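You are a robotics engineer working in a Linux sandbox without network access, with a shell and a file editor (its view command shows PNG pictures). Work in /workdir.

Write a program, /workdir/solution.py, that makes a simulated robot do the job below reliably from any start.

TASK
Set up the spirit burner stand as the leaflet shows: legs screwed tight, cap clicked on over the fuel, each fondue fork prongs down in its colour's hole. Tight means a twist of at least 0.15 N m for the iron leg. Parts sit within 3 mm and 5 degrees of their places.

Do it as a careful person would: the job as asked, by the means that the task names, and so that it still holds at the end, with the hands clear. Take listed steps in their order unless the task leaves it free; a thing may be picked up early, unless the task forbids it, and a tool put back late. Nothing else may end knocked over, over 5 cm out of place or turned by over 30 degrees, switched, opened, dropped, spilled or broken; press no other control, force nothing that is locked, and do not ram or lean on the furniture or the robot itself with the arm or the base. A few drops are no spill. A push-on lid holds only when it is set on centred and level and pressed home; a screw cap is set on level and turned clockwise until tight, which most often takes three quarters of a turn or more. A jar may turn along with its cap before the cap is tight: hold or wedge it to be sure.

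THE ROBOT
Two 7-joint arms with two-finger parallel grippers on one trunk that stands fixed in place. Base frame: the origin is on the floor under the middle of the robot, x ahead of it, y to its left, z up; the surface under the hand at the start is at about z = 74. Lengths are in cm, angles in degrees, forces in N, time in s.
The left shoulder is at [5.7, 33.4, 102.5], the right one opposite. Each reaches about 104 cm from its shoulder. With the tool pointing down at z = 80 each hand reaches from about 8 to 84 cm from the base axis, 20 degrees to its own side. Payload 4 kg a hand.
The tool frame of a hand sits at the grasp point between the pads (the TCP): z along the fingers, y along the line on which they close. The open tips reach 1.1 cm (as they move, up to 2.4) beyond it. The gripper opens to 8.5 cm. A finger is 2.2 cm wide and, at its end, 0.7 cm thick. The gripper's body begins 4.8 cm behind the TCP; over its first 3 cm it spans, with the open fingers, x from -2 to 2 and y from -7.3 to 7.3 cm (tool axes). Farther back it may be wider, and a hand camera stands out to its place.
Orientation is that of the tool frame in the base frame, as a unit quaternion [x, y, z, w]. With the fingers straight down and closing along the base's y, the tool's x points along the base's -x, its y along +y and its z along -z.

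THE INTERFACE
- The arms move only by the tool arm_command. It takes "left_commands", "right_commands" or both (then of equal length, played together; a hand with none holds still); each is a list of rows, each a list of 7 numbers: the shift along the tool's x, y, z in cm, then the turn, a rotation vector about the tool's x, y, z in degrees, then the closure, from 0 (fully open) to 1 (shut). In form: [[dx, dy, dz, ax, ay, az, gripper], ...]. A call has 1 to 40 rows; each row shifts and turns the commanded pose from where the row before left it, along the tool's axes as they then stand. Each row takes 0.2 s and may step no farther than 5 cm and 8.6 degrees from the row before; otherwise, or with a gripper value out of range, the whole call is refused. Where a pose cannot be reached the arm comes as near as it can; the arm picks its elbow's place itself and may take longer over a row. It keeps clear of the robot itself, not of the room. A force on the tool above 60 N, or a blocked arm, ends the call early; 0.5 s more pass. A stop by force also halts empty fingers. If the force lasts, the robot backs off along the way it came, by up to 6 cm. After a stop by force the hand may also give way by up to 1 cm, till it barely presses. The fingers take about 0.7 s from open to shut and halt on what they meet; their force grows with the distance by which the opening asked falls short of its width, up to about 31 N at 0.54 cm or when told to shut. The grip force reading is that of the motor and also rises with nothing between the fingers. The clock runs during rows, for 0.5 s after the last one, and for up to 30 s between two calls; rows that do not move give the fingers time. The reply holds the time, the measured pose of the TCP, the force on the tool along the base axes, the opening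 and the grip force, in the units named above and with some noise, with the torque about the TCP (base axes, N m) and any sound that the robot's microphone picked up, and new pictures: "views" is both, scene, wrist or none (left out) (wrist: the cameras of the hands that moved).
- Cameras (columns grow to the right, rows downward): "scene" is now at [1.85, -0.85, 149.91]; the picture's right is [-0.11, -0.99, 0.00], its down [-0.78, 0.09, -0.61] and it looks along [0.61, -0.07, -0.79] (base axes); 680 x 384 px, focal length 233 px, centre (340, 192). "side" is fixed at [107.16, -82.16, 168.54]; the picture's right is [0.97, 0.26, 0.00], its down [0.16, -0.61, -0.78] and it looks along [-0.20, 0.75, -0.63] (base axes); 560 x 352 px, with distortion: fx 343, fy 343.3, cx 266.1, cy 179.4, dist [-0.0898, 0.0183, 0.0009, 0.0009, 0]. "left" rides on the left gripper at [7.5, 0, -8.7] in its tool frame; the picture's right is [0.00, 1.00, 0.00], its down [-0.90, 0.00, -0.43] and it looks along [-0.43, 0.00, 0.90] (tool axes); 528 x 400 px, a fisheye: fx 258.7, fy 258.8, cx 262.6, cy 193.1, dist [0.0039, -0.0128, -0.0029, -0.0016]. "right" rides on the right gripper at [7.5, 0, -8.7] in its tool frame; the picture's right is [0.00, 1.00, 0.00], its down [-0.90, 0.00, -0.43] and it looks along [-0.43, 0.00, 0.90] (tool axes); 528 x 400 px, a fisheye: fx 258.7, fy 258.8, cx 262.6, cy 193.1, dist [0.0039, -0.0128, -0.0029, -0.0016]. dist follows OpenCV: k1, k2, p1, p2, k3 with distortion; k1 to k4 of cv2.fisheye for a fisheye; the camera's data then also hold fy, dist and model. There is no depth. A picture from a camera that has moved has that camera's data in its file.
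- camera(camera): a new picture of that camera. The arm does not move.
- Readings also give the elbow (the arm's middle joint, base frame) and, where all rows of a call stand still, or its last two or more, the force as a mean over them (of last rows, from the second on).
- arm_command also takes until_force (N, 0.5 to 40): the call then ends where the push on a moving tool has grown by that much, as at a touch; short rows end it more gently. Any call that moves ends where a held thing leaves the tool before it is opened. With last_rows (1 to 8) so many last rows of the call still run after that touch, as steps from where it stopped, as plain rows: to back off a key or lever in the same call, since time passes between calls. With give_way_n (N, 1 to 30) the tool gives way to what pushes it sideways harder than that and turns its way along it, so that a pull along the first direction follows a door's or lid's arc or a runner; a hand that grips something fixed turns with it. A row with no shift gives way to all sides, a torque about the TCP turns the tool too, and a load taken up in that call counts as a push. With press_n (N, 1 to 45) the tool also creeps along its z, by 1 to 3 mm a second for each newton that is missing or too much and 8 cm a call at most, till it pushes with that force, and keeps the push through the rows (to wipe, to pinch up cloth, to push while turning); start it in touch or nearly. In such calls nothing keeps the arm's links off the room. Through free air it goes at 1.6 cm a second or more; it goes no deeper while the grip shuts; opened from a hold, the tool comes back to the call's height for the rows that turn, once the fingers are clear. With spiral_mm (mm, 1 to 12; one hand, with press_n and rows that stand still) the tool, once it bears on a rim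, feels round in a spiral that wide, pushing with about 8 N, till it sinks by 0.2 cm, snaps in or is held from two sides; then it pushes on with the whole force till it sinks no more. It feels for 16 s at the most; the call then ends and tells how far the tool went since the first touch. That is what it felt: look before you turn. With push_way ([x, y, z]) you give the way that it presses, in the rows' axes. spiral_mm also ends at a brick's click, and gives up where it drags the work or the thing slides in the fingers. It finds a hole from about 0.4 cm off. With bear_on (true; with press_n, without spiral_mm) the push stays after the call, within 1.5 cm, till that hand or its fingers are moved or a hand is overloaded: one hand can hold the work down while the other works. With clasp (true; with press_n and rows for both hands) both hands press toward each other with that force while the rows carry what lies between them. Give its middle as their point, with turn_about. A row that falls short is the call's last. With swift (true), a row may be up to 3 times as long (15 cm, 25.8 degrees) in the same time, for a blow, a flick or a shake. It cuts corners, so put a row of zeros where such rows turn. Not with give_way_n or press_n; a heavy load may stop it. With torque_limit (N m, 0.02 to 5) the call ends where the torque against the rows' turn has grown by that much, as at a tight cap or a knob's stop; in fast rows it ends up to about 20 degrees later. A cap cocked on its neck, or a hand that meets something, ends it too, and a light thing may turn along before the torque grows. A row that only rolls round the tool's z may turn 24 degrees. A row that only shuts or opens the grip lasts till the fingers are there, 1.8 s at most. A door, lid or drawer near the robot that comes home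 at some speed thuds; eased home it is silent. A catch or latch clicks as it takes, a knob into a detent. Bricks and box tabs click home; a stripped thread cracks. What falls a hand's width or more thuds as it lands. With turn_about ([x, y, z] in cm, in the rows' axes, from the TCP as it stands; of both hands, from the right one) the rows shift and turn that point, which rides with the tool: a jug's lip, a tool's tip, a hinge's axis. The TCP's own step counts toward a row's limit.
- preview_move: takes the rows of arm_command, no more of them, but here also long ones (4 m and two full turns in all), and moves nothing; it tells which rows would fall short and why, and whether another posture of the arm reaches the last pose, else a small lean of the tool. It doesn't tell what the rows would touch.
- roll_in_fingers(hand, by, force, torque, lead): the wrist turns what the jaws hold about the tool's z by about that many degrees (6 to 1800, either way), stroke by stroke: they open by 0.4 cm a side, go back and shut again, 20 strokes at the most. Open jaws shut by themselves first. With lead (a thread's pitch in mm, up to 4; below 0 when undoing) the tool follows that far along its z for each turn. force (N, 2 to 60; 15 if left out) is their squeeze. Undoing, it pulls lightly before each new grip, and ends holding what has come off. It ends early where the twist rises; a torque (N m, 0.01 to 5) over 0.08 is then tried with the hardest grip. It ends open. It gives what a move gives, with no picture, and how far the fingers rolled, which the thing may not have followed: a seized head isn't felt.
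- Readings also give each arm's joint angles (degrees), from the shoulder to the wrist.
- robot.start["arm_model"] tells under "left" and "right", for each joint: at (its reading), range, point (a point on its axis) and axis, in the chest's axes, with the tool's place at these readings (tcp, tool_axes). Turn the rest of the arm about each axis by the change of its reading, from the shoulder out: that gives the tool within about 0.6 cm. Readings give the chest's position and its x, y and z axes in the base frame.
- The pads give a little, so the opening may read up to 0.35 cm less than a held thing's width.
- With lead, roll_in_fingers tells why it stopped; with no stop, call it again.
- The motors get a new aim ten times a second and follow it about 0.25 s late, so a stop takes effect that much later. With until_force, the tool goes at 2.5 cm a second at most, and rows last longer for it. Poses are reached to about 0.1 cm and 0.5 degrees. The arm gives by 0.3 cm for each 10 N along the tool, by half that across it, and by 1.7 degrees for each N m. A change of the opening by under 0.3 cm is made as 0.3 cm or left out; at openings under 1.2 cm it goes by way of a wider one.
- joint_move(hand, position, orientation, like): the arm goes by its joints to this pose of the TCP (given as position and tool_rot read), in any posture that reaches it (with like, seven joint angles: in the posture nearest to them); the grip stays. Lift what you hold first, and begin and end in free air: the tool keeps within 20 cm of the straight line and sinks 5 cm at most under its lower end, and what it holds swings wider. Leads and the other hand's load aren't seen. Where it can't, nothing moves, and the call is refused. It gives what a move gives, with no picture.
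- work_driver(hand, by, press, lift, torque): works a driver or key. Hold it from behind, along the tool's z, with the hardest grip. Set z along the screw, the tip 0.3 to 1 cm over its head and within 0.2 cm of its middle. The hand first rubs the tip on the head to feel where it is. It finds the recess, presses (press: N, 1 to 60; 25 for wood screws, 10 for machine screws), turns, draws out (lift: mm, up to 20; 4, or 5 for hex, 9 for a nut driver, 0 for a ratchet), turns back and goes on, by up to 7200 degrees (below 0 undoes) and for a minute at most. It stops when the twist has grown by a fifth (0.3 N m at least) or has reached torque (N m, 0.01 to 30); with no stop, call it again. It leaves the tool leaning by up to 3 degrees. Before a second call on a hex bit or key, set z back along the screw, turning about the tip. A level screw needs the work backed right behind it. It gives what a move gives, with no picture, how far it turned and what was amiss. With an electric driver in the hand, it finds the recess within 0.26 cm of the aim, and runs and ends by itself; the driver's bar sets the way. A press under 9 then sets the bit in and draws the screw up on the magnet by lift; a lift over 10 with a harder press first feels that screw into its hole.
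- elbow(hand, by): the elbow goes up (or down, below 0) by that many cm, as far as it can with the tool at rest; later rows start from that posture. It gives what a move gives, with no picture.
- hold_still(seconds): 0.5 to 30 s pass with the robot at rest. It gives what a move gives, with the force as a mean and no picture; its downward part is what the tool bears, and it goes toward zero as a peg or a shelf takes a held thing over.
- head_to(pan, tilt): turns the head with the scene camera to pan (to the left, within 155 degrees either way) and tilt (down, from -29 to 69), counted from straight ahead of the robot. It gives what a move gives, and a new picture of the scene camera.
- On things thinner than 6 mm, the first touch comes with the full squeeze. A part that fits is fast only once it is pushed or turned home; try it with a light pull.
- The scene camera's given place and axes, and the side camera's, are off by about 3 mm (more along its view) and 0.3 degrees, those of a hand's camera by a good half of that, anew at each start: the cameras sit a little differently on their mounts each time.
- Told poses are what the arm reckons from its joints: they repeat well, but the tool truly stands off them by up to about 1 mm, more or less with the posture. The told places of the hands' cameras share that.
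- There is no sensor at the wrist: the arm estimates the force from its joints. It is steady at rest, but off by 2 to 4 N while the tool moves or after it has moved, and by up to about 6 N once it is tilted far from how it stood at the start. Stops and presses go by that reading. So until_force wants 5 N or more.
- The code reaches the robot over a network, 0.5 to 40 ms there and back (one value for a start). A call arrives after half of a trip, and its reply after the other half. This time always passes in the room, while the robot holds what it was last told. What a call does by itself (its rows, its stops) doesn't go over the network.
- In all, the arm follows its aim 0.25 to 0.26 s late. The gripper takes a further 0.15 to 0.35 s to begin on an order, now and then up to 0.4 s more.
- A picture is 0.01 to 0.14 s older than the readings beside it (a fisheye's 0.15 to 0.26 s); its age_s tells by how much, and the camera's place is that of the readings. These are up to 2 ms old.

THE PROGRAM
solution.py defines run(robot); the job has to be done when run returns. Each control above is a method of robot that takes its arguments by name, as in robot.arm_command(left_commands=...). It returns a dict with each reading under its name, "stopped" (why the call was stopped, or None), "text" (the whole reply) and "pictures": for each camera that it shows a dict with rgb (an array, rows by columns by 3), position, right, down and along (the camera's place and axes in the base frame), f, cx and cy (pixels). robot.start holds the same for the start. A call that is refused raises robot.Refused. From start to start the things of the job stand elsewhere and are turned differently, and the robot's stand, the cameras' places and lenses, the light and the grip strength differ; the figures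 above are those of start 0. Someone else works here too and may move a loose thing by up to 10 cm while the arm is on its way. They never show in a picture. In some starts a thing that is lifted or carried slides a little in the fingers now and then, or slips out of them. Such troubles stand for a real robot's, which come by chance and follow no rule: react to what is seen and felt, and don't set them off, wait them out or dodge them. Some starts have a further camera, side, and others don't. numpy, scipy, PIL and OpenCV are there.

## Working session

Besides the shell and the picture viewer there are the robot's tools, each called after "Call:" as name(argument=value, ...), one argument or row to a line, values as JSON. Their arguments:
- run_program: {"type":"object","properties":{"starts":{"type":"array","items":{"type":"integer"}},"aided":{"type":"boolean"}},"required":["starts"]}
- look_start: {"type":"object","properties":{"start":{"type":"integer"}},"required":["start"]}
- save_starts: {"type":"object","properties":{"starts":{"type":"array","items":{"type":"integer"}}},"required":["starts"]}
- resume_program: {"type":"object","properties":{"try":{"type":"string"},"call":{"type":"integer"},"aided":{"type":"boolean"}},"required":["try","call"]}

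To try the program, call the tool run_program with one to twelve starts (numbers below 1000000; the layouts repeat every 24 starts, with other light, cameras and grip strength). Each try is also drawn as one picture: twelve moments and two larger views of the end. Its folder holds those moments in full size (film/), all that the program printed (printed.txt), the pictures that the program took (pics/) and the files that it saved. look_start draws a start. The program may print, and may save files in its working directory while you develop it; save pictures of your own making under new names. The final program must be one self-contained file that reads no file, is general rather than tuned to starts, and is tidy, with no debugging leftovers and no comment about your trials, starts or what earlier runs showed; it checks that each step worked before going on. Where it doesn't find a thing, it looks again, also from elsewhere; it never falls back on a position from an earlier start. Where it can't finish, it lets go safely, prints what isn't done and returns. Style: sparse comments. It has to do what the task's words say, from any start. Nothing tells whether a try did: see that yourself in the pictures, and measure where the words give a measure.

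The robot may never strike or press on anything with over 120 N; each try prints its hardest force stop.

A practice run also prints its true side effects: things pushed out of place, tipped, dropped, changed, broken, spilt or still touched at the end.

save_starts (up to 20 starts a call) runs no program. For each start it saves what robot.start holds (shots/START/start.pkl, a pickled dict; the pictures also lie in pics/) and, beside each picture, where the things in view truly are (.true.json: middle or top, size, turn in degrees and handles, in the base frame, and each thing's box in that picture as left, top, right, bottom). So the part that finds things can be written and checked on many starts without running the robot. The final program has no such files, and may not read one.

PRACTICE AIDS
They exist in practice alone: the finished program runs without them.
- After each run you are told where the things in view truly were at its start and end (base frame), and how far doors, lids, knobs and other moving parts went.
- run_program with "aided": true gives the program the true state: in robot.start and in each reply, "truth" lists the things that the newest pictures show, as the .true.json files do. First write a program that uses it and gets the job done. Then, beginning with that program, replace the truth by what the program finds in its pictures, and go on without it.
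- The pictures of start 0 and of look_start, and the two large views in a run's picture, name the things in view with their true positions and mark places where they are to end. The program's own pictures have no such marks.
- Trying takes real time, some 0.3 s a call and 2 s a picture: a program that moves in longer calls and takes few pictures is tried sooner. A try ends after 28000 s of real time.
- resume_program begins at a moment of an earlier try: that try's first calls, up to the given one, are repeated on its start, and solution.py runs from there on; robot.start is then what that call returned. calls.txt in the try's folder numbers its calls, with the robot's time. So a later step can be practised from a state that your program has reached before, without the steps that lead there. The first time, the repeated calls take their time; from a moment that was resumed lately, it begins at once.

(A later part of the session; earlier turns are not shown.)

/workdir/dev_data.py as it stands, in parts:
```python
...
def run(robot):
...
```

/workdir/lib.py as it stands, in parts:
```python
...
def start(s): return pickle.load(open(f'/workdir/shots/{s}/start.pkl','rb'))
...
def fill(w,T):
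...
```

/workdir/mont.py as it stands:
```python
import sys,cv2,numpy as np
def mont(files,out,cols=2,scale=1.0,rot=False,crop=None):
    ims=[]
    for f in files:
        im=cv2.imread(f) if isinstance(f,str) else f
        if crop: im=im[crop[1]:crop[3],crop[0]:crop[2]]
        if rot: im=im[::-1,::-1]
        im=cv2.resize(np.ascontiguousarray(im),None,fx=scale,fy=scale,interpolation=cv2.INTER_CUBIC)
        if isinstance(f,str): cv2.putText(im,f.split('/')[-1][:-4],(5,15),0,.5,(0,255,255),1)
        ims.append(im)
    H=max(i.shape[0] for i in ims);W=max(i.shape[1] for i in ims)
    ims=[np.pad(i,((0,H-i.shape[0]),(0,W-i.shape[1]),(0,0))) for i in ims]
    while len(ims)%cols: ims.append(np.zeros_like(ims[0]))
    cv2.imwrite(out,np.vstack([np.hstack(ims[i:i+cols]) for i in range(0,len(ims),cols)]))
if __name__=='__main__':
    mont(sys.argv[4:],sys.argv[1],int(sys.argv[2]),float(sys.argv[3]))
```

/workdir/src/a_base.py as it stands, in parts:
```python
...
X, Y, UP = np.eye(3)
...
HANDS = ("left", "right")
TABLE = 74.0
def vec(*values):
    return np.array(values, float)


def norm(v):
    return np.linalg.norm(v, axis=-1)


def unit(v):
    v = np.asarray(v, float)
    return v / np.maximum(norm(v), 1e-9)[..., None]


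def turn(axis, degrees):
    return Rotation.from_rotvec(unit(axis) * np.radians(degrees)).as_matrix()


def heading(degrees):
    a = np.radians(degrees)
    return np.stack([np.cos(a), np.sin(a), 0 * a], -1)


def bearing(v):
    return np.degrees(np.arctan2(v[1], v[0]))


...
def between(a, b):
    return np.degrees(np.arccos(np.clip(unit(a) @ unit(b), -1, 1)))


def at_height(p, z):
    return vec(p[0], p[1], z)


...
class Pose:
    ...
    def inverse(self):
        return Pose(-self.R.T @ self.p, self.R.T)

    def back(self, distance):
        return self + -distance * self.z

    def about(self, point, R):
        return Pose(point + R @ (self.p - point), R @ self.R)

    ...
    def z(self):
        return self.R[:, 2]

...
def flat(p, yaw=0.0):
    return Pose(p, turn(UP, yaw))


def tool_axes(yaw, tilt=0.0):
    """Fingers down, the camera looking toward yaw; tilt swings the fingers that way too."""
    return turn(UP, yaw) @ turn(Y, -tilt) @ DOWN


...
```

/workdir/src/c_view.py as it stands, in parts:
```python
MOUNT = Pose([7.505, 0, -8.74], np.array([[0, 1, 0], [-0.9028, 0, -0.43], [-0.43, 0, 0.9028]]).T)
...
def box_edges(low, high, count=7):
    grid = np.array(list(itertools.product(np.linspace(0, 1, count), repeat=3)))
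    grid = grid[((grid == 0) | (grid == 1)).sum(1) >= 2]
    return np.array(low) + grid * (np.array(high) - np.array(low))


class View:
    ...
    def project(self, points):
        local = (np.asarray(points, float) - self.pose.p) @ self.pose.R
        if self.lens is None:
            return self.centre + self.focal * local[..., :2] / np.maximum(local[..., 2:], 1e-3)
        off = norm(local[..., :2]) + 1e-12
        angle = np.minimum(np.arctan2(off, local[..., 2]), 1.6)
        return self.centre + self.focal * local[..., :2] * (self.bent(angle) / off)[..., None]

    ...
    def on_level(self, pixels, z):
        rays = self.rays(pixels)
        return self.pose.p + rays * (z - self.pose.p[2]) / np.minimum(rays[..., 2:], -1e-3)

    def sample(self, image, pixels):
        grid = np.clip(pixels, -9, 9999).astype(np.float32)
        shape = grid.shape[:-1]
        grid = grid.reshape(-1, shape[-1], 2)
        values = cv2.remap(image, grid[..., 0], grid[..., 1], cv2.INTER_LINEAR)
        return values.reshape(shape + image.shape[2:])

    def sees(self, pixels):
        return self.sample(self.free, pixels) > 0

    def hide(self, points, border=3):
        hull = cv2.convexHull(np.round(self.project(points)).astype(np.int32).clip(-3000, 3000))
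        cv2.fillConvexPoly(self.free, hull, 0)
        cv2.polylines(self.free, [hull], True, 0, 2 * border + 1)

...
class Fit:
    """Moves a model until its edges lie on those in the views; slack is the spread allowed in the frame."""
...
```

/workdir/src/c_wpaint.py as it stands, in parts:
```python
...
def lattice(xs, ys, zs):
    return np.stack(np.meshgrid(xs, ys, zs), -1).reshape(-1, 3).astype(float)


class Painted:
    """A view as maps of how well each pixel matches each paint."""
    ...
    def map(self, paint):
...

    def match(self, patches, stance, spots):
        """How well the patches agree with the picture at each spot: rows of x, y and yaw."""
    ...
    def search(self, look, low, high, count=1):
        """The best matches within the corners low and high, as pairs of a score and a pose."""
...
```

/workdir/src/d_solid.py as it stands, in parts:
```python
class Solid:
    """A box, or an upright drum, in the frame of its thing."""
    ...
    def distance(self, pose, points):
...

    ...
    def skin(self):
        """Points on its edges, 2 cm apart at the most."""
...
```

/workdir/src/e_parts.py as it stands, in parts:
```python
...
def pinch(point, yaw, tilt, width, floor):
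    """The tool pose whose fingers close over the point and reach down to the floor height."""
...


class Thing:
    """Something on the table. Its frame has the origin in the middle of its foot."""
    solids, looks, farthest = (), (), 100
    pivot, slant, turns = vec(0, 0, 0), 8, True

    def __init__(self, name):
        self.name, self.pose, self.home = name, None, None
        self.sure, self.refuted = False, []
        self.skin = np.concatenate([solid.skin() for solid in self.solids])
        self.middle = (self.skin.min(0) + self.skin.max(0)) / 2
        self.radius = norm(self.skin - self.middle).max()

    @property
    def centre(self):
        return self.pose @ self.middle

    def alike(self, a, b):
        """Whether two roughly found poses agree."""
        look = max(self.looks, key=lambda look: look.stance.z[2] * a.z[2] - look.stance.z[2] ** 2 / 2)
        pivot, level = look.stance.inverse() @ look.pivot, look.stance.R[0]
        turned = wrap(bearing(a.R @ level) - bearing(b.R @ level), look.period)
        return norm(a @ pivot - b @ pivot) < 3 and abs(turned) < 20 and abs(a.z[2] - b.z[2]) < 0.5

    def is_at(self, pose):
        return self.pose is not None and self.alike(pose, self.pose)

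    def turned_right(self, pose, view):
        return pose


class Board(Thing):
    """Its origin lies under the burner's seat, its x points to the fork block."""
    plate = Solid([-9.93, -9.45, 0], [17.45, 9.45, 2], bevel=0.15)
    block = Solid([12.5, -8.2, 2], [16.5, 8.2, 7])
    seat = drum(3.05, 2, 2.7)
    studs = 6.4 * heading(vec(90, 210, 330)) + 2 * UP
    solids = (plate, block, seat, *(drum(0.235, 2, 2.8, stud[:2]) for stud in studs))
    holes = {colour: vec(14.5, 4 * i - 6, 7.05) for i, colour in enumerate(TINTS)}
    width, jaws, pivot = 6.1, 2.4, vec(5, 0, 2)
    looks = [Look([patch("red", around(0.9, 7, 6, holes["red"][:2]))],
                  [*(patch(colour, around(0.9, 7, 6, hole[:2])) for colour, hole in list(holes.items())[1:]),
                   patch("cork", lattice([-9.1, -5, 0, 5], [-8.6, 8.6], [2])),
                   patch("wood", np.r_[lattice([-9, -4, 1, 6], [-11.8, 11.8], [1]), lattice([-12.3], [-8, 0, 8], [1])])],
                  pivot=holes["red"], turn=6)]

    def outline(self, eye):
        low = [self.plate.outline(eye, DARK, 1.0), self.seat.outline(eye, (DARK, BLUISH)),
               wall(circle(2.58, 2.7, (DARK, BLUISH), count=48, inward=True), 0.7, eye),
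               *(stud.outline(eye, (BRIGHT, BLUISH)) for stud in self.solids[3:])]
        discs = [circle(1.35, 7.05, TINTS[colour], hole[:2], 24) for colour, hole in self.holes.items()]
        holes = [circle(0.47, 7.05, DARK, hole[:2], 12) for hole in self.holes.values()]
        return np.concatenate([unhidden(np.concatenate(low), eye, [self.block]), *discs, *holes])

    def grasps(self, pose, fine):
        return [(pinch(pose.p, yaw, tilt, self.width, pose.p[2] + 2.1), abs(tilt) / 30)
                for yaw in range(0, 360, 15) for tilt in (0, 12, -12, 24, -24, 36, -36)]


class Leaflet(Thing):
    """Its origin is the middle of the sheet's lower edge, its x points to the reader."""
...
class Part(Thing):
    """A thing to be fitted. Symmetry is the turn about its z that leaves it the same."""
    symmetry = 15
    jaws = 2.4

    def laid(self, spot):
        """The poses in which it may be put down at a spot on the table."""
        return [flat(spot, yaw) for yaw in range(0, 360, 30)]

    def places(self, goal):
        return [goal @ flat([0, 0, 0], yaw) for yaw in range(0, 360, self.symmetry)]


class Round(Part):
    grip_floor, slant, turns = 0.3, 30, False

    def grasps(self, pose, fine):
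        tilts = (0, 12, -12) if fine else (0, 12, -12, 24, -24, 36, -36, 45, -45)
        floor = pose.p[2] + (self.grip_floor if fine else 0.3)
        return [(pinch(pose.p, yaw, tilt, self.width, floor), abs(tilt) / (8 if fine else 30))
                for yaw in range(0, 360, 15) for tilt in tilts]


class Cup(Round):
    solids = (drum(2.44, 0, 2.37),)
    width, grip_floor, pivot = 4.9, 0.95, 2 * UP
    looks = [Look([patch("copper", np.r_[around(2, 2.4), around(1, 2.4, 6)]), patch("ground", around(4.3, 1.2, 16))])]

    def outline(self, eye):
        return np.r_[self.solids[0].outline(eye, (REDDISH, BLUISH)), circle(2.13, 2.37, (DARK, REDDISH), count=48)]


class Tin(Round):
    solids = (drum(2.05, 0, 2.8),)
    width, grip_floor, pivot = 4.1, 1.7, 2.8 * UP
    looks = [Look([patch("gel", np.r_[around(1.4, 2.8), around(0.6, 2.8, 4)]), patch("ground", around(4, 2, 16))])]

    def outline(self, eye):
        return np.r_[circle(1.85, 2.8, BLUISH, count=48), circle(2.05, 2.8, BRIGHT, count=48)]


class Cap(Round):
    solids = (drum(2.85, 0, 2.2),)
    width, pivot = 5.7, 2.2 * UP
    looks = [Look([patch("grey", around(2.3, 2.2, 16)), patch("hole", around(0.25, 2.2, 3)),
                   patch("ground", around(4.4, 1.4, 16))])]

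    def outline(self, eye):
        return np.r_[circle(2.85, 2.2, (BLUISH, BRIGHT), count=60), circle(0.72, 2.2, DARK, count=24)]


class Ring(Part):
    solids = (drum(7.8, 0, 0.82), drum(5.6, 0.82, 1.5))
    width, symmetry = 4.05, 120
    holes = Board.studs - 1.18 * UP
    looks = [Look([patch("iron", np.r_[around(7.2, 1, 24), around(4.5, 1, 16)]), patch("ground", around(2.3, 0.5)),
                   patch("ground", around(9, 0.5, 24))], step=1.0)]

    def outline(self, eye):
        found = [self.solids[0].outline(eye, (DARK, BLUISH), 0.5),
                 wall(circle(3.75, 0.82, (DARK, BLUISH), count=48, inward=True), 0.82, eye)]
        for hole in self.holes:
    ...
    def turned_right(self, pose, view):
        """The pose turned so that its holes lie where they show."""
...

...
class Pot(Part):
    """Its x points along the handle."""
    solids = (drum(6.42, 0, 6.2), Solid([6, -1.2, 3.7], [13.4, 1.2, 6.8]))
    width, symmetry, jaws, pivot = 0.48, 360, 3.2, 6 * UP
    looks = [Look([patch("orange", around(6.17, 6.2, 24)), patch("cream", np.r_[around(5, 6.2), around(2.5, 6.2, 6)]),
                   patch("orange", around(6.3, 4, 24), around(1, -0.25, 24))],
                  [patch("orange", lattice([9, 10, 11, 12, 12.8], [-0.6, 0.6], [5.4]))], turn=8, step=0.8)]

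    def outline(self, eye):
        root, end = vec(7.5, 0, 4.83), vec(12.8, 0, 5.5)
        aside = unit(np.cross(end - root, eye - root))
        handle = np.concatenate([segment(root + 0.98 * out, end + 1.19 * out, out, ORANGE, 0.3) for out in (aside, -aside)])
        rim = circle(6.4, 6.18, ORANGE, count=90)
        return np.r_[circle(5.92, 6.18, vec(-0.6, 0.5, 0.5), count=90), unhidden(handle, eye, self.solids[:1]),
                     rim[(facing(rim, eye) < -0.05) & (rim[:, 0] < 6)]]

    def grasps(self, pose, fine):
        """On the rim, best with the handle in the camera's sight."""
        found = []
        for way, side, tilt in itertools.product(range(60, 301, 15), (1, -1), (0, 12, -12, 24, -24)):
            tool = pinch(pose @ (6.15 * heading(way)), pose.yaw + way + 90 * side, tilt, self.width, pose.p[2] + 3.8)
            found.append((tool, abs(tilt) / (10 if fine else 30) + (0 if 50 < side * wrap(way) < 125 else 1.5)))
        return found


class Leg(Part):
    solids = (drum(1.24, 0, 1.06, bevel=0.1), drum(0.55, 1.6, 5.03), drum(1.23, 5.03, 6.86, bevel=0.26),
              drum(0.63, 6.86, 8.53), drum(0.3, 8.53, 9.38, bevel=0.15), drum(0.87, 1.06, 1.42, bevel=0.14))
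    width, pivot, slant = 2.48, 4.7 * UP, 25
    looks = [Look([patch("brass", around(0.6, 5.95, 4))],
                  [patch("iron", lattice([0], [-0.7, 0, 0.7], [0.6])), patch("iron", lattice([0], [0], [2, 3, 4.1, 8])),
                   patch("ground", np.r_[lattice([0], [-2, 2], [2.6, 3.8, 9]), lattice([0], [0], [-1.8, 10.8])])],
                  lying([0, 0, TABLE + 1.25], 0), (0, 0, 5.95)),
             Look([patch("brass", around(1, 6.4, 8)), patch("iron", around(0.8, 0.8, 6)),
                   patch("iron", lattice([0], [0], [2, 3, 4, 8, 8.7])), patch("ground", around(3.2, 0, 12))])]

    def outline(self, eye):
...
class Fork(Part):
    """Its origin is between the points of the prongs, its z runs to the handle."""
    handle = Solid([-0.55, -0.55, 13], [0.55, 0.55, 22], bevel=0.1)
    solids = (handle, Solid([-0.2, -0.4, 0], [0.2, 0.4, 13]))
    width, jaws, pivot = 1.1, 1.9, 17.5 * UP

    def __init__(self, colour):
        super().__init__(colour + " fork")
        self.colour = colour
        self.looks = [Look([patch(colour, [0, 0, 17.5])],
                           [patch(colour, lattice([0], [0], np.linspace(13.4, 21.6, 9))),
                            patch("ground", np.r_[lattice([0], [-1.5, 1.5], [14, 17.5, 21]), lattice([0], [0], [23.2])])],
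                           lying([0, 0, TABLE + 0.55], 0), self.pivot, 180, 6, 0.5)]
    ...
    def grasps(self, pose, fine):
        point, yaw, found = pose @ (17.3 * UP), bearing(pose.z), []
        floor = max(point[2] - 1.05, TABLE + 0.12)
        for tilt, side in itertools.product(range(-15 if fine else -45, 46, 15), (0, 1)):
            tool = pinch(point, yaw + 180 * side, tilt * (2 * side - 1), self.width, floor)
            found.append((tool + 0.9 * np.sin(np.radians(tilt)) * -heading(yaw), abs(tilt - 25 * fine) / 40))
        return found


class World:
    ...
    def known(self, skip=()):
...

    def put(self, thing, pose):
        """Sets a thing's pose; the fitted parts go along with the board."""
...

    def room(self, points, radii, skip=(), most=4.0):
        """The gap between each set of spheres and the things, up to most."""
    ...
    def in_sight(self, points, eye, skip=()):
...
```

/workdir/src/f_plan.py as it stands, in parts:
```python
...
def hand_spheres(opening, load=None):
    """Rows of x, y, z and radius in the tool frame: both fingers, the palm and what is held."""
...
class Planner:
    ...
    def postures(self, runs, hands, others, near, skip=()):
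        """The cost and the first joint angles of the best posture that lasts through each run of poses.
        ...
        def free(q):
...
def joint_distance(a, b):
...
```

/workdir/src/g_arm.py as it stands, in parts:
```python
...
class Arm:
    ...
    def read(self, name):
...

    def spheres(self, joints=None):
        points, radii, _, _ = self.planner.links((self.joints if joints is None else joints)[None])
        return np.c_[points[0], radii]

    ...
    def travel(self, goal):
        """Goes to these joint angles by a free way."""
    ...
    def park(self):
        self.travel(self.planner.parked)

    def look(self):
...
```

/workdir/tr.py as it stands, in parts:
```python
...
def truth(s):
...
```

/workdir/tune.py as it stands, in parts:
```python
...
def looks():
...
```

```bash
cd /workdir; cat > src/h_sight.py <<'E'


BALL = unit(box_edges([-1, -1, -1], [1, 1, 1], 3))
WIDE, NARROW = (14, 9, 5, 3, 2), (6, 3.5, 2.5, 2)


class Sight:
    """Keeps the world's poses in line with the pictures."""

    def __init__(self, world, arms=()):
        self.world, self.arms = world, arms

    def painted(self, view, skip=()):
        """The view's paints, with the arms and the things not skipped blanked out."""
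        view = copy.copy(view)
        view.free = view.free.copy()
        for arm in self.arms:
            if view.tool is None or norm(arm.pose.p - view.tool.p) > 5:
                for *centre, radius in arm.spheres():
                    if (centre - view.pose.p) @ view.pose.z > radius + 3:
                        view.hide(centre + radius * BALL, 1)
        for thing in self.world.known(skip):
            self.blank(view, thing)
        points = lattice(np.arange(28, 92, 1.5), np.arange(-57, 58, 1.5), [TABLE])
        points = points[self.world.room(points[:, None], 0.0, [self.world.leaflet]) > 1]
        pixels = view.project(points)
        near = view.sees(pixels) & (norm(points - view.pose.p) < 1.6 * (view.pose.p[2] - TABLE))
        colours = view.sample(view.rgb, pixels)[near]
        return Painted(view, np.median(colours if len(colours) > 20 else view.rgb[view.free > 0], 0))

    def blank(self, view, thing):
        solids = {self.world.board: [Board.block], self.world.rest: []}.get(thing, thing.solids)
        if thing is self.world.leaflet:
            solids = [Leaflet.sheet, Solid([-19.5, -21, 0], [0, 21, 0.3])]
        for solid in solids:
            points = thing.pose @ solid.skin()
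            points = points[unit(points - view.pose.p) @ view.pose.z > 0.25]
            if len(points) > 2:
                view.hide(points, 0)

    def matches(self, thing, painted, low, high, count, least):
        found = [match for look in thing.looks for match in painted.search(look, low, high, count)]
        poses = [self.raised(thing, pose, painted.view.pose.p)
                 for score, pose in sorted(found, key=lambda match: -match[0]) if score > least]
        return [thing.turned_right(pose, painted.view) for pose in poses]

    def raised(self, thing, pose, eye):
        """A pose found as if on the table, moved along the line of sight if it lies on something."""
        point = pose @ thing.pivot
        for base in (self.world.board, self.world.rest):
            if base.pose is not None and isinstance(thing, Part):
                height = 2 * base.solids[0].half[2]
                shift = (eye - point) * height / (eye[2] - point[2])
                if base.solids[0].distance(base.pose, at_height(point + shift, TABLE + 1)) < 0:
                    return pose + shift
        return pose

    def find_table(self, view):
        """Bounds the table top by the stretch in which most is wood, along x and along y."""
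        world, painted = self.world, self.painted(view)
        xs, ys = (np.arange(world.low[i], world.high[i]) for i in (0, 1))
        wood = view.sample(painted.map("wood"), view.project(lattice(xs, ys, [TABLE]))).reshape(len(ys), len(xs))
        for i, places, share in ((0, xs, wood[np.abs(ys) < 45].mean(0)), (1, ys, wood[:, np.abs(xs - 60) < 30].mean(1))):
            total = np.cumsum(share - 0.3)
            last = np.argmax(total - np.minimum.accumulate(total))
            world.low[i], world.high[i] = places[np.argmin(total[:last + 1])], places[last]

    def survey(self, view, wanted=None, least=0.55):
        """Looks for the loose things in a wide view; those that are not where they were become unsure."""
        world = self.world
        order = [world.leaflet, world.board, world.pot, world.ring, world.rest, *world.forks,
                 world.cup, world.tin, world.cap, *world.legs]
        loose = [thing for thing in order if thing.home is None and thing in (wanted or order)]
        painted = self.painted(view, loose)
        for thing in sorted(loose, key=lambda thing: not thing.sure):
            if thing.pose is not None and self.still_shows(thing, painted):
                self.blank(painted.view, thing)
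                continue
            high = np.minimum(world.high - 2, [thing.farthest, 90])
            poses = [pose for pose in self.matches(thing, painted, world.low + 2, high, 4, least)
                     if not any(thing.alike(pose, other) for other in thing.refuted)
                     and not any(type(other) is Leg and other is not thing and other.is_at(pose)
                                 for other in world.legs if thing in world.legs)]
            if thing.sure:
                thing.sure, thing.hints = False, poses[:2]
            elif poses:
                world.put(thing, poses[0])
                self.blank(painted.view, thing)

    def still_shows(self, thing, painted):
        look = thing.look_for(thing.pose)
        point = thing.pose @ look.stance.inverse() @ look.pivot
        point = painted.view.on_level(painted.view.project(point), look.pivot[2])
        return any(thing.is_at(pose) for pose in self.matches(thing, painted, point[:2] - 2, point[:2] + 2, 1, 0.42))

    def fit(self, thing, views, pose, slack, reaches, frame=None):
        return Fit(views, thing.outline, pose, slack, reaches, frame or Pose(pose @ thing.pivot),
                   lambda points, eye: self.world.in_sight(points, eye, [thing]))

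    def locate(self, thing, view, reach=13):
        """Finds a thing near its known place in a hand's view; tells whether it did."""
        def tried(pose, reaches):
            for _ in range(2):
                fit = self.fit(thing, [view], pose, [0.8, 0.8, 0, 0, 0, 6 * thing.turns], reaches)
                pose, reaches = fit.pose, NARROW
                if isinstance(thing, Ring) and not (thing.sure and thing.is_at(pose)):
                    pose = thing.turned_right(pose, view)
            return fit

        best = tried(thing.pose, NARROW if thing.sure else WIDE)
        if best.score < 0.7 and reach:
            middle = (thing.pose @ thing.pivot)[:2]
            for pose in self.matches(thing, self.painted(view, [thing]), middle - reach, middle + reach, 1, 0.3)[:3]:
                best = max(best, tried(pose, WIDE), key=lambda fit: fit.score)
        self.last = best
        if best.score < 0.5:
            return False
        self.world.put(thing, best.pose)
        thing.sure = True
        return True
E
python - <<'E'
def sub(f,a,b):
    s=open(f).read();assert s.count(a)>=1,(f,a);open(f,'w').write(s.replace(a,b,1))
f='/workdir/src/e_parts.py'
sub(f,'''    def alike(self, a, b):
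        """Whether two roughly found poses agree."""
        look = max(self.looks, key=lambda look: look.stance.z[2] * a.z[2] - look.stance.z[2] ** 2 / 2)
''','''    def look_for(self, pose):
        return min(self.looks, key=lambda look: abs(look.stance.z[2] - pose.z[2]))

    def alike(self, a, b):
        """Whether two roughly found poses agree."""
        look = self.look_for(a)
''')
sub(f,'self.sure, self.refuted = False, []','self.sure, self.hints, self.refuted = False, [], []')
E
cat > t9.py <<'E'
from tune import *
rng=np.random.default_rng(0);R={}
for d,w,n,v in looks():
    if sys.argv[1:] and not any(a in n for a in sys.argv[1:]): continue
    t=[x for x in w.things if x.name==n][0];S=Sight(w);T=t.pose
    S.locate(t,v);s0=S.last.score;T0=t.pose;e0=norm(T0@t.pivot-T@t.pivot);row=[s0,e0]
    if isinstance(t,Ring): print(d,'ring yaw',round(T0.yaw%120,1),round(T.yaw%120,1),S.last.spread)
    for dist,yaw in((1.5,8),(8,30)):
        t.pose=T0.about(T0@t.pivot,turn(UP,yaw*rng.choice([-1,1])))+dist*heading(rng.uniform(0,360));t.sure=dist>3
        t0=time.time();ok=S.locate(t,v);e=norm(t.pose@t.pivot-T0@t.pivot)+between(t.pose.z,T0.z)/10;row+=[ok and e<.15,time.time()-t0]
        if not(ok and e<.15): print(d,n,dist,'ok',ok,'err',round(e,2),'score',round(S.last.score,2),round(s0,2))
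    null=[]
    for k in range(4):
        t.pose=T0.about(T0@t.pivot,turn(UP,rng.uniform(0,360)))+rng.uniform(6,10)*heading(rng.uniform(0,360));t.sure=False;S.locate(t,v,0);null.append(S.last.score*(norm(S.last.pose@t.pivot-T0@t.pivot)>1))
    R.setdefault(type(t).__name__,[]).append(row+[max(null)])
for k,a in R.items(): a=np.array(a,float);print(k,len(a),'minscore',a[:,0].min().round(2),'maxnull',a[:,-1].max().round(2),'mean',a.mean(0))
E
time python t9.py
```

```text
t0 board 8 ok False err 8.0 score 0.12 0.96
t0 ring yaw 114.3 114.0 [0.011 0.011 0.    0.    0.    0.324]
t0 caquelon 8 ok False err 8.0 score 0.05 0.98
t0 board 8 ok False err 8.0 score 0.1 0.97
t0 burner cup 1.5 ok False err 1.5 score 0.35 0.69
t0 burner cup 8 ok False err 8.0 score 0.35 0.69
t0 red fork 1.5 ok True err 0.98 score 0.82 0.94
t0 red fork 8 ok True err 1.56 score 0.91 0.94
t0 yellow fork 8 ok True err 1.59 score 0.63 0.92
t0 green fork 1.5 ok True err 1.56 score 0.91 0.95
t0 green fork 8 ok True err 1.56 score 0.91 0.95
t0 blue fork 8 ok True err 1.56 score 0.91 0.96
t1 board 8 ok False err 8.0 score 0.08 0.97
t1 burner cup 1.5 ok False err 1.5 score 0.3 0.62
t1 burner cup 8 ok False err 8.0 score 0.09 0.62
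t1 red fork 8 ok True err 1.56 score 0.86 0.88
t1 yellow fork 1.5 ok True err 1.58 score 0.55 0.87
t1 yellow fork 8 ok False err 11.0 score 0.44 0.87
t1 green fork 1.5 ok True err 0.5 score 0.77 0.86
t1 green fork 8 ok True err 1.56 score 0.81 0.86
t1 blue fork 1.5 ok True err 1.56 score 0.8 0.81
t1 blue fork 8 ok True err 1.56 score 0.8 0.81
t1 ring yaw 59.8 60.0 [0.012 0.012 0.    0.    0.    0.321]
t1 caquelon 8 ok False err 8.0 score 0.37 0.98
17 board 8 ok False err 8.0 score 0.08 0.97
17 burner cup 8 ok False err 8.0 score 0.3 0.57
17 red fork 8 ok True err 1.57 score 0.93 0.98
17 yellow fork 1.5 ok True err 0.74 score 0.87 0.98
17 yellow fork 8 ok True err 1.57 score 0.89 0.98
17 green fork 8 ok True err 1.56 score 0.96 0.97
17 blue fork 8 ok True err 1.57 score 0.96 0.95
17 ring yaw 62.8 63.0 [0.011 0.011 0.    0.    0.    0.324]
17 caquelon 8 ok False err 8.0 score 0.07 0.96
19 burner cup 1.5 ok False err 1.5 score 0.29 0.55
19 burner cup 8 ok False err 8.0 score 0.28 0.55
19 red fork 8 ok True err 1.56 score 0.85 0.9
19 yellow fork 8 ok True err 1.58 score 0.53 0.86
19 green fork 8 ok True err 1.56 score 0.84 0.87
19 blue fork 1.5 ok True err 1.04 score 0.76 0.9
19 blue fork 8 ok True err 1.55 score 0.84 0.9
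19 leg 3 1.5 ok False err 1.5 score 0.47 0.43
19 leg 3 8 ok False err 8.0 score 0.45 0.43
19 ring yaw 72.9 74.0 [0.011 0.011 0.    0.    0.    0.275]
19 caquelon 8 ok False err 8.0 score 0.1 0.95
28 ring yaw 107.6 107.0 [0.011 0.011 0.    0.    0.    0.271]
28 caquelon 8 ok False err 8.0 score 0.26 0.97
28 burner cup 1.5 ok False err 1.5 score 0.25 0.68
28 burner cup 8 ok False err 8.0 score 0.15 0.68
28 red fork 8 ok True err 2.5 score 0.81 0.9
28 yellow fork 1.5 ok True err 1.59 score 0.66 0.82
28 yellow fork 8 ok True err 1.6 score 0.68 0.82
28 green fork 1.5 ok True err 1.56 score 0.77 0.79
28 green fork 8 ok True err 1.56 score 0.77 0.79
28 blue fork 1.5 ok True err 1.57 score 0.77 0.79
28 blue fork 8 ok True err 1.57 score 0.78 0.79
31 board 8 ok False err 8.0 score 0.15 0.96
31 burner cup 1.5 ok False err 1.5 score 0.21 0.76
31 burner cup 8 ok False err 8.0 score 0.21 0.76
31 red fork 8 ok True err 1.56 score 0.89 0.93
31 yellow fork 8 ok True err 1.58 score 0.53 0.92
31 green fork 8 ok True err 1.56 score 0.86 0.87
31 blue fork 8 ok True err 1.55 score 0.84 0.86
31 leg 2 1.5 ok True err 14.81 score 0.97 0.91
31 ring yaw 115.5 116.0 [0.011 0.011 0.    0.    0.    0.284]
31 caquelon 8 ok False err 8.0 score 0.27 0.97
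35 leg 3 1.5 ok False err 2.3 score 0.36 0.94
35 ring yaw 66.5 67.0 [0.012 0.011 0.    0.    0.    0.29 ]
35 caquelon 8 ok False err 8.0 score 0.11 0.97
35 burner cup 1.5 ok False err 1.5 score 0.16 0.46
35 burner cup 8 ok False err 8.0 score 0.22 0.46
35 fuel tin 1.5 ok False err 1.5 score 0.08 0.28
35 fuel tin 8 ok False err 8.0 score 0.08 0.28
35 red fork 8 ok True err 1.69 score 0.85 0.89
35 yellow fork 1.5 ok True err 1.66 score 0.58 0.65
35 yellow fork 8 ok True err 1.66 score 0.58 0.65
35 green fork 1.5 ok True err 0.49 score 0.79 0.92
35 green fork 8 ok True err 1.63 score 0.87 0.92
35 blue fork 8 ok True err 1.56 score 0.79 0.83
44 board 8 ok False err 8.0 score 0.15 0.95
44 ring yaw 7.4 8.0 [0.011 0.012 0.    0.    0.    0.296]
44 caquelon 8 ok False err 8.0 score 0.11 0.99
44 burner cup 1.5 ok False err 1.5 score 0.21 0.7
44 burner cup 8 ok False err 8.0 score 0.12 0.7
44 fuel tin 8 ok False err 8.0 score 0.25 0.53
44 red fork 1.5 ok True err 0.8 score 0.8 0.88
Board 16 minscore 0.94 maxnull 0.37 mean [0.967 0.182 1.    0.136 0.625 0.224 0.156]
Leg 24 minscore 0.43 maxnull 0.38 mean [0.887 0.835 0.875 0.346 0.958 0.361 0.221]
Ring 8 minscore 0.91 maxnull 0.27 mean [0.965 0.127 1.    0.084 1.    0.254 0.21 ]
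Pot 8 minscore 0.95 maxnull 0.18 mean [0.97  0.152 1.    0.053 0.    0.155 0.143]
Cup 8 minscore 0.46 maxnull 0.22 mean [0.629 0.112 0.125 0.19  0.    0.18  0.146]
Tin 8 minscore 0.28 maxnull 0.21 mean [0.666 0.105 0.875 0.104 0.75  0.149 0.15 ]
Cap 8 minscore 0.6 maxnull 0.28 mean [0.942 0.133 1.    0.172 1.    0.165 0.197]
Fork 32 minscore 0.61 maxnull 0.31 mean [0.87  0.134 0.594 0.104 0.125 0.267 0.177]
real	1m25.996s
user	1m25.440s
sys	0m0.523s
```

```bash
cd /workdir; python - <<'E'
from tune import *
for d,w,n,v in looks():
    if n=='red fork':
        t=w.forks[0];S=Sight(w);print(d,w.rest.pose and (w.rest.pose.p,w.rest.pose.yaw),t.pose@t.pivot,[p@t.pivot for p in S.matches(t,S.painted(v,[t]),(t.pose@t.pivot)[:2]-9,(t.pose@t.pivot)[:2]+9,1,.3)])
E
```

```text
t0 None [ 51.98  -12.783  76.1  ] [array([ 51.439, -12.764,  74.55 ]), array([ 49.081, -12.16 ,  74.55 ]), array([ 53.923, -13.286,  74.55 ])]
t1 None [75.296 16.373 76.1  ] [array([75.864, 16.017, 74.55 ]), array([78.043, 16.156, 74.55 ]), array([73.81 , 15.858, 74.55 ])]
17 None [75.491 12.56  76.1  ] [array([75.613, 12.736, 74.55 ]), array([77.328, 12.684, 74.55 ]), array([73.36 , 12.876, 74.55 ])]
19 None [73.658 20.049 76.1  ] [array([73.846, 19.919, 74.55 ]), array([75.52 , 19.701, 74.55 ]), array([71.649, 20.483, 74.55 ])]
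28 None [ 55.448 -18.192  76.1  ] [array([ 54.65, -17.92,  74.55]), array([ 57.214, -17.549,  74.55 ]), array([ 52.44 , -18.174,  74.55 ])]
31 None [75.352  7.608 76.1  ] [array([75.543,  7.321, 74.55 ]), array([78.159,  7.023, 74.55 ]), array([72.85,  7.77, 74.55])]
35 None [59.7 -7.6 76.1] [array([59.604, -7.636, 74.55 ]), array([57.854, -7.611, 74.55 ]), array([61.9  , -7.655, 74.55 ])]
44 (array([ 53.2, -35.4,  74. ]), np.float64(1.0)) [ 48.601 -29.213  76.1  ] [array([ 46.001, -29.436,  76.1  ]), array([ 44.039, -29.192,  74.55 ]), array([ 44.039, -29.192,  74.55 ])]
```

```bash
cd /workdir; python - <<'E'
def sub(f,a,b):
    s=open(f).read();assert s.count(a)>=1,(f,a);open(f,'w').write(s.replace(a,b,1))
f='/workdir/src/h_sight.py'
sub(f,'''        return [thing.turned_right(pose, painted.view) for pose in poses]
''','''        twins = [other for other in self.world.known([thing]) if type(other) is type(thing) is Leg]
        return [thing.turned_right(pose, painted.view) for pose in poses if not any(leg.is_at(pose) for leg in twins)]
''')
sub(f,'''                     if not any(thing.alike(pose, other) for other in thing.refuted)
                     and not any(type(other) is Leg and other is not thing and other.is_at(pose)
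                                 for other in world.legs if thing in world.legs)]
''','''                     if not any(thing.alike(pose, other) for other in thing.refuted)]
''')
sub(f,'WIDE, NARROW = (14, 9, 5, 3, 2)','WIDE, NARROW = (20, 12, 7, 4, 2.5)')
sub(f,'[0.8, 0.8, 0, 0, 0, 6 * thing.turns]','thing.slack')
sub(f,'''        self.last = best
''','''        for shift in 1.2 * heading(np.arange(0, 360, 60)) if best.score < 0.5 and not thing.sure else ():
            best = max(best, tried(thing.pose + shift, WIDE[1:]), key=lambda fit: fit.score)
        self.last = best
''')
f='/workdir/src/e_parts.py'
sub(f,'pivot, slant, turns = vec(0, 0, 0), 8, True','pivot, slant, slack = vec(0, 0, 0), 8, vec(0.8, 0.8, 0, 0, 0, 6)')
sub(f,'grip_floor, slant, turns = 0.3, 30, False','grip_floor, slant, slack = 0.3, 30, vec(0.8, 0.8, 0, 0, 0, 0)')
sub(f,'width, jaws, pivot = 1.1, 1.9, 17.5 * UP','width, jaws, pivot, slack = 1.1, 1.9, 17.5 * UP, vec(0.8, 0.8, 0.8, 0, 0, 6)')
E
time python t9.py fork cup leg
```

```text
t0 burner cup 8 ok False err 8.0 score 0.31 0.69
t1 burner cup 8 ok False err 8.0 score 0.27 0.62
t1 blue fork 8 ok True err 0.34 score 0.8 0.84
17 burner cup 8 ok False err 8.0 score 0.09 0.57
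17 yellow fork 1.5 ok True err 1.78 score 0.79 0.98
19 burner cup 8 ok False err 8.0 score 0.28 0.56
19 leg 3 1.5 ok False err 1.5 score 0.47 0.43
19 leg 3 8 ok False err 8.0 score 0.38 0.43
28 burner cup 8 ok False err 8.0 score 0.16 0.68
28 green fork 8 ok True err 0.27 score 0.77 0.78
28 blue fork 1.5 ok True err 0.59 score 0.75 0.8
28 blue fork 8 ok True err 0.42 score 0.75 0.8
31 burner cup 8 ok False err 8.0 score 0.28 0.76
31 blue fork 1.5 ok True err 0.31 score 0.87 0.89
31 blue fork 8 ok True err 0.31 score 0.88 0.89
31 leg 2 8 ok True err 14.81 score 0.97 0.91
35 leg 3 8 ok False err 11.0 score 0.42 0.94
35 burner cup 1.5 ok False err 1.5 score 0.44 0.46
35 burner cup 8 ok False err 8.0 score 0.18 0.46
44 burner cup 8 ok False err 8.0 score 0.45 0.7
44 yellow fork 8 ok False err 11.0 score 0.5 0.59
44 green fork 8 ok True err 0.19 score 0.79 0.74
44 blue fork 8 ok True err 0.17 score 0.71 0.69
Leg 24 minscore 0.43 maxnull 0.38 mean [0.888 0.834 0.958 0.181 0.875 0.331 0.278]
Cup 8 minscore 0.46 maxnull 0.31 mean [0.63  0.111 0.875 0.208 0.    0.167 0.222]
Fork 32 minscore 0.59 maxnull 0.53 mean [0.872 0.295 0.906 0.078 0.781 0.253 0.295]
real	2m4.369s
user	2m4.098s
sys	0m0.412s
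```

```bash
cd /workdir; cat > src/i_choice.py <<'E'


HOVER, LIFT = 8.0, 4.0
HANDY = vec(54, 0, TABLE)


def distinct(poses):
    """The different poses, and which of them each given one is."""
    keys = np.round([np.r_[pose.p * 5, pose.R.ravel() * 20] + 0.317 for pose in poses])
    _, first, which = np.unique(keys, axis=0, return_index=True, return_inverse=True)
    return [poses[i] for i in first], which.ravel()


class Transfer:
    """An arm, its grip in the part's frame, the goal, and the postures above both ends."""

    def __init__(self, cost, arm, grip, goal, above_part, above_goal):
        self.cost, self.arm, self.grip, self.goal = cost, arm, grip, goal
        self.above_part, self.above_goal = above_part, above_goal


class Chooser:
    """Chooses arms, grips, viewpoints and free spots."""

    def __init__(self, world, arms):
        self.world, self.arms = world, arms

    def rate(self, arm, tools, run, hands, skip, near=None):
        tools, which = distinct(tools)
        others = arm.other.spheres(arm.other.planner.parked)
        near = arm.joints if near is None else near
        cost, joints = arm.planner.postures([run(tool) for tool in tools], hands, others, near, skip)
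        return cost[which], joints[which]

    def skipped(self, part):
        return [part, self.world.rest] if isinstance(part, Fork) else [part]

    def picks(self, arm, part, poses, grips):
        """The cost of taking the part from each pose by each grip."""
        jaws = hand_spheres(part.gape)
        cost, joints = self.rate(arm, [pose @ grip for pose in poses for grip in grips],
                                 lambda tool: [tool.back(HOVER), tool.back(3), tool, tool + LIFT * UP],
                                 [(jaws, 0.8), (jaws, 0.2), (jaws, 0.2), (jaws, 0.2)], self.skipped(part))
        return cost.reshape(len(poses), -1), joints.reshape(len(poses), -1, 7)

    def puts(self, arm, part, poses, grips, rise, near=None, twirl=False):
        """The cost of setting the part down in each pose by each grip."""
        jaws, shut = hand_spheres(part.width + part.play), hand_spheres(part.width)
        swept = np.concatenate([np.c_[jaws[:, :3] @ turn(UP, a), jaws[:, 3]] for a in range(0, 360, 30)])
        cost, joints = self.rate(arm, [pose @ grip for pose in poses for grip in grips],
                                 lambda tool: [tool + rise * UP, tool, tool.back(HOVER - 2)],
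                                 [(shut, 0.8), (swept if twirl else jaws, 0.15), (jaws, 0.3)], [part], near)
        return cost.reshape(len(poses), -1), joints.reshape(len(poses), -1, 7)

    @staticmethod
    def grips(part, pose, fine):
        grasps, costs = zip(*part.grasps(pose, fine))
        return [pose.inverse() @ grasp for grasp in grasps], np.array(costs)

    def transfer(self, part, goals, fine, rise=LIFT, extra=0.0, twirl=False):
        """The best way to take the part to one of the goals, or None."""
        grips, costs = self.grips(part, part.pose, fine)
        best = None
        for arm in self.arms:
            (first,), (starts,) = self.picks(arm, part, [part.pose], grips)
            first = first + costs + 0.7 * (not arm.other.is_parked) + part.shun.count(arm)
            good = [i for i in np.argsort(first)[:max(24, 1500 // len(goals))] if np.isfinite(first[i])]
            if not good:
                continue
            second, ends = self.puts(arm, part, goals, [grips[i] for i in good], rise, starts[good[0]], twirl)
            total = first[good] + second + np.reshape(extra, (-1, 1)) + joint_distance(starts[good], ends) / 120
            goal, grip = np.unravel_index(np.argmin(total), total.shape)
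            if total[goal, grip] < (best.cost if best else np.inf):
                best = Transfer(total[goal, grip], arm, grips[good[grip]], goals[goal], starts[good[grip]],
                                ends[goal, grip])
        return best

    def onward(self, part, poses, goals, rise, twirl):
        """The cost of going on from each pose to one of the goals; with no goals, of a fine grip alone."""
        grips, costs = self.grips(part, poses[0], True)
        totals = []
        for arm in self.arms:
            ends = self.puts(arm, part, goals, grips, rise, arm.planner.parked, twirl)[0].min(0) if goals else 0
            totals.append((self.picks(arm, part, poses, grips)[0] + ends + costs).min(1))
        return np.min(totals, 0)

    def spots(self, part, stances, keep_out=None):
        """Sets of free poses on the table, the handiest first."""
        world = self.world
        spots = lattice(np.arange(34, 78, 3.0), np.arange(-45, 46, 3.0), [TABLE])
        spots = spots[world.room(spots[:, None] + UP, 0.0, [part]) >= 4]
        rank = norm((spots - HANDY) * [1.5, 1, 1]) + 0.5 * norm(spots - part.centre)
        while len(spots) and np.isfinite(rank.min()):
            spot = spots[np.argmin(rank)]
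            rank[np.argmin(rank)] = np.inf
            poses = stances(spot)
            points = np.array([pose @ part.skin for pose in poses])
            free = world.room(points, 0.0, [part]) > 2.5
            free &= ((points[..., :2] > world.low + 3) & (points[..., :2] < world.high - 6)).all((1, 2))
            if keep_out is not None:
                free &= keep_out(points) > 2.5
            if free.any():
                rank[norm(spots - spot) < 5] = np.inf
                yield [pose for pose, good in zip(poses, free) if good]

    def staging(self, part, stances, fine, goals=None, rise=LIFT, twirl=False, keep_out=None):
        """The best way to take the part to a free spot from which the goals are in reach, or None."""
        if not any(np.isfinite(self.picks(arm, part, [part.pose], self.grips(part, part.pose, fine)[0])[0]).any()
                   for arm in self.arms):
            return None
        found = []
        for poses in itertools.islice(self.spots(part, stances, keep_out), 30):
            extra = self.onward(part, poses, goals, rise, twirl)
            poses = [pose for pose, cost in zip(poses, extra) if np.isfinite(cost)]
            plan = self.transfer(part, poses, fine, LIFT, extra[np.isfinite(extra)]) if poses else None
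            found += [plan] if plan else []
            if len(found) == 3:
                break
        return min(found, key=lambda plan: plan.cost, default=None)

    def viewpoint(self, thing, used):
        """An arm and a posture for a close look at the thing, away from the eyes used before."""
        point, tools = thing.pose @ thing.pivot, []
        for yaw, tilt in itertools.product(range(0, 360, 30), (-25, -5, 15, 35)):
            R = tool_axes(yaw, tilt)
            ray = R @ MOUNT.R @ unit([0, -0.1, 1])
            tools.append(Pose(point - (19 + 0.6 * thing.radius) * ray - R @ MOUNT.p, R))
        eyes = np.array([tool @ MOUNT.p for tool in tools])
        skin = thing.pose @ thing.skin[::max(1, len(thing.skin) // 30)] + 0.3 * UP
        costs = np.array([abs(between(eye - point, UP) - thing.slant) / 20
                          + 5 * (1 - self.world.in_sight(skin, eye, [thing, self.world.rest]).mean())
                          + sum(4 * np.exp(-norm(eye - other) / 8) for other in used) for eye in eyes])
        return self.best_posture(tools, costs)

    def best_posture(self, tools, costs):
        options = []
        for arm in self.arms:
            cost, joints = self.rate(arm, tools, lambda tool: [tool], [(hand_spheres(8.5), 2.5)], ())
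            cost = cost + costs + 0.7 * (not arm.other.is_parked)
            options.append((cost.min(), arm, joints[np.argmin(cost)]))
        cost, arm, joints = min(options, key=lambda option: option[0])
        return (arm, joints) if np.isfinite(cost) else (None, None)
E
python - <<'E'
def sub(f,a,b):
    s=open(f).read();assert s.count(a)>=1,(f,a);open(f,'w').write(s.replace(a,b,1))
f='/workdir/src/e_parts.py'
sub(f,'self.sure, self.hints, self.refuted = False, [], []','self.sure, self.hints, self.refuted, self.shun = False, [], [], []')
sub(f,'''    symmetry = 15
    jaws = 2.4
''','''    symmetry, play = 15, 1.6
''')
sub(f,'width, jaws, pivot = 6.1, 2.4, vec(5, 0, 2)','width, gape, play, pivot = 6.1, 8.4, 2.0, vec(5, 0, 2)')
sub(f,'width, grip_floor, pivot = 4.9, 0.95, 2 * UP','width, gape, grip_floor, pivot = 4.9, 7.2, 0.95, 2 * UP')
sub(f,'width, grip_floor, pivot = 4.1, 1.7, 2.8 * UP','width, gape, grip_floor, pivot = 4.1, 6.4, 1.7, 2.8 * UP')
sub(f,'width, pivot = 5.7, 2.2 * UP','width, gape, pivot = 5.7, 7.8, 2.2 * UP')
sub(f,'width, symmetry = 4.05, 120','width, gape, symmetry = 4.05, 6.2, 120')
sub(f,'width, symmetry, jaws, pivot = 0.48, 360, 3.2, 6 * UP','width, gape, symmetry, pivot = 0.48, 3.4, 360, 6 * UP')
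sub(f,'width, pivot, slant = 2.48, 4.7 * UP, 25','width, gape, pivot, slant = 2.48, 4.8, 4.7 * UP, 30')
sub(f,'width, jaws, pivot, slack = 1.1, 1.9, 17.5 * UP, vec(0.8, 0.8, 0.8, 0, 0, 6)','width, gape, play, pivot, slack = 1.1, 3.0, 1.1, 17.5 * UP, vec(0.8, 0.8, 0.8, 0, 0, 6)')
sub(f,'''        point, yaw, found = pose @ (17.3 * UP), bearing(pose.z), []
        floor = max(point[2] - 1.05, TABLE + 0.12)
        for tilt, side in itertools.product(range(-15 if fine else -45, 46, 15), (0, 1)):
            tool = pinch(point, yaw + 180 * side, tilt * (2 * side - 1), self.width, floor)
            found.append((tool + 0.9 * np.sin(np.radians(tilt)) * -heading(yaw), abs(tilt - 25 * fine) / 40))
        return found
''','''        """A fine one leans toward the prongs, so that they stay in the camera's sight."""
        point, yaw, found = pose @ (17.3 * UP), bearing(pose.z), []
        floor = max(point[2] - 1.05, TABLE + 0.12)
        for tilt, side in itertools.product(*(((50, 45), (0,)) if fine else (range(-45, 46, 15), (0, 1)))):
            tool = pinch(point, yaw + 180 * side, tilt * (2 * side - 1), self.width, floor)
            found.append((tool + 0.9 * np.sin(np.radians(tilt)) * -heading(yaw), abs(tilt - 50 * fine) / 40))
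        return found
''')
f='/workdir/src/g_arm.py'
sub(f,'''    def spheres(self''','''    @property
    def is_parked(self):
        return joint_distance(self.joints, self.planner.parked) < 15

    def spheres(self''')
sub(f,'''        self.travel(self.planner.parked)
''','''        if not self.is_parked:
            self.travel(self.planner.parked)
''')
E
cat > t10.py <<'E'
from lib import *
class FL:
    def __init__(s,st): s.readings=dict(st)
def world(s):
    w=World();fill(w,truth(s))
    for k in (s+24,s+48):
        for t in (w.leaflet,w.rest):
            if t.pose is None and k<64: t.pose=getattr(fill(World(),truth(k)),'leaflet' if t is w.leaflet else 'rest').pose
    L=FL(start(s));A=[Arm(h,L,w) for h in HANDS];A[0].other,A[1].other=A[1],A[0]
    for a in A: L.readings[a.hand+'_joint angles']=a.planner.parked
    w.low,w.high=vec(24,-62),vec(104,62)
    return w,A,Chooser(w,A)
if __name__=='__main__':
  for s in map(int,sys.argv[1:]):
    w,A,C=world(s);B=w.board.pose;out=[];t0=time.time()
    steps=[(w.cup,flat([0,0,2]),9),(w.tin,flat([0,0,2.4]),9),(w.cap,flat([0,0,3.4]),9),*[(l,flat(p),5) for l,p in zip(w.legs,Board.studs)],(w.ring,flat([0,0,10.53]),4),(w.pot,flat([0,0,11.35],230),4),*[(f,flat(Board.holes[f.colour]-4*UP),7) for f in w.forks]]
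    for part,home,rise in steps:
        G=part.places(B@home);tw=isinstance(part,Leg);o=''
        for hop in range(3):
            ly=tw and part.pose.z[2]<.7
            p=None if ly else C.transfer(part,G,True,rise,twirl=tw)
            if p: o+=f'{p.arm.hand[0]}{p.cost:.1f}';break
            p=C.staging(part,(lambda sp:[flat(sp,y) for y in range(0,360,30)]) if tw else part.laid,ly,G,rise,tw)
            if not p and ly: p=C.staging(part,part.laid,False)
            if not p: o+='FAIL';break
            o+=p.arm.hand[0].upper()+'>';part.pose=p.goal
        part.pose=B@home;out.append(o)
    print(s,'L' if w.leaflet.pose else '-',B.p[:2].round(),' '.join(out),f'{time.time()-t0:.0f}s',flush=True)
E
(python t10.py 0 1 2 3 4 5 6 7 8 9 10 11 > /tmp/a.txt 2>&1 &  python t10.py 12 13 14 15 16 17 18 19 20 21 22 23 > /tmp/b.txt 2>&1; wait); cat /tmp/a.txt /tmp/b.txt
```

```text
0 - [66. 13.] r4.8 R>l3.5 r4.7 L>l3.5 L>l2.6 FAIL l3.1 l3.9 l4.3 l4.7 l4.8 l4.4 3s
1 L [62. -3.] r3.5 l3.9 l4.2 R>L>r2.7 R>r3.2 R>r2.7 r2.6 r3.4 FAIL FAIL FAIL FAIL 14s
2 L [63. -6.] r3.2 r3.9 l3.5 R>r2.5 R>r2.8 R>l3.0 r2.6 r2.9 FAIL FAIL FAIL FAIL 14s
3 - [53.  2.] r4.7 r5.0 r2.9 L>l2.6 L>l2.7 L>l2.7 l2.6 l3.0 l4.4 l4.7 l5.2 FAIL 5s
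4 - [60. -0.] r3.4 r4.1 r4.6 L>l2.5 L>l3.3 L>R>l2.7 l3.2 l2.9 l4.2 l4.4 l4.6 l4.3 3s
5 L [71. -2.] l4.8 l4.8 l4.8 FAIL R>l2.9 R>r2.8 r2.7 r4.3 FAIL FAIL FAIL FAIL 11s
6 L [70. -8.] r3.4 l5.1 r4.8 R>R>r2.6 R>r3.3 FAIL r4.6 r3.5 FAIL FAIL FAIL FAIL 14s
7 L [78. -8.] r5.2 r5.6 r4.8 R>R>R> R>r3.2 R>L>L> r4.4 r5.0 FAIL FAIL FAIL FAIL 23s
8 - [46.  5.] l4.3 r4.9 r4.5 L>l2.6 R>l2.6 L>L>l2.5 l2.6 l3.3 l4.2 l4.5 l4.6 l4.3 3s
9 L [56. -2.] l3.5 r3.7 l3.0 R>L>l2.4 R>r2.5 L>r2.6 r2.7 r3.3 FAIL FAIL FAIL FAIL 14s
10 - [52.  7.] r3.3 r4.9 r3.0 L>L>r2.5 R>l2.4 R>l2.6 l2.7 l3.6 l4.4 l4.9 FAIL FAIL 8s
11 - [56.  8.] R>l3.2 r4.0 r3.0 L>l2.5 L>l2.4 L>l2.5 l2.8 l4.5 l4.3 l4.3 l4.3 l3.7 4s
12 L [65. -0.] r3.2 l4.1 r3.2 R>R>r2.6 R>R>R> R>r2.8 r2.7 r3.7 FAIL FAIL FAIL FAIL 19s
13 L [62. -5.] l4.4 l3.8 r3.0 L>L>r2.6 R>r2.9 R>l3.0 r2.8 r3.2 FAIL FAIL FAIL FAIL 14s
14 - [52.  6.] r4.6 r3.5 r4.5 R>l2.5 R>l2.5 L>L>l2.8 l2.7 l4.3 FAIL l4.5 l4.4 l4.4 6s
15 - [44.  6.] r3.2 r3.9 r3.1 FAIL L>l3.0 R>l2.6 l2.7 l3.1 l4.6 l4.3 l4.3 l3.9 2s
16 - [54. -3.] r3.3 r5.3 r4.5 L>l2.6 L>l2.7 R>L>l2.7 l3.1 l7.9 l4.2 l4.4 l4.6 l4.3 3s
17 L [ 64. -13.] l5.2 l5.1 r5.3 R>L>r2.9 R>L>r2.9 L>r2.8 r2.7 r3.2 FAIL FAIL FAIL FAIL 15s
18 - [56. -5.] r3.6 R>r3.4 r2.8 L>l2.6 R>l3.0 R>L>l2.4 l2.9 l3.2 l4.2 l4.3 l4.6 r8.0 4s
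19 L [59. -6.] r3.5 l4.0 r3.4 R>L>r2.5 R>L>r2.6 r3.0 r2.9 r3.1 FAIL FAIL FAIL FAIL 13s
20 - [51. -5.] r3.7 r3.6 r3.4 R>l2.6 L>l2.5 L>l2.8 l2.6 l5.0 FAIL FAIL FAIL FAIL 13s
21 - [59. -6.] r5.1 r5.3 r2.8 R>r2.9 R>r2.9 R>l2.5 l2.9 L>l2.9 l4.1 l4.4 l4.7 r5.8 4s
22 - [60.  0.] l4.5 r5.0 r3.1 R>r2.5 R>l3.0 R>l2.8 l2.7 l7.7 l4.4 l4.6 l4.6 l4.5 3s
23 - [62.  4.] R>r3.3 l5.4 r3.2 L>l2.9 L>l2.4 L>r2.6 l2.8 l3.7 l4.1 l4.3 l4.8 r7.8 4s
```

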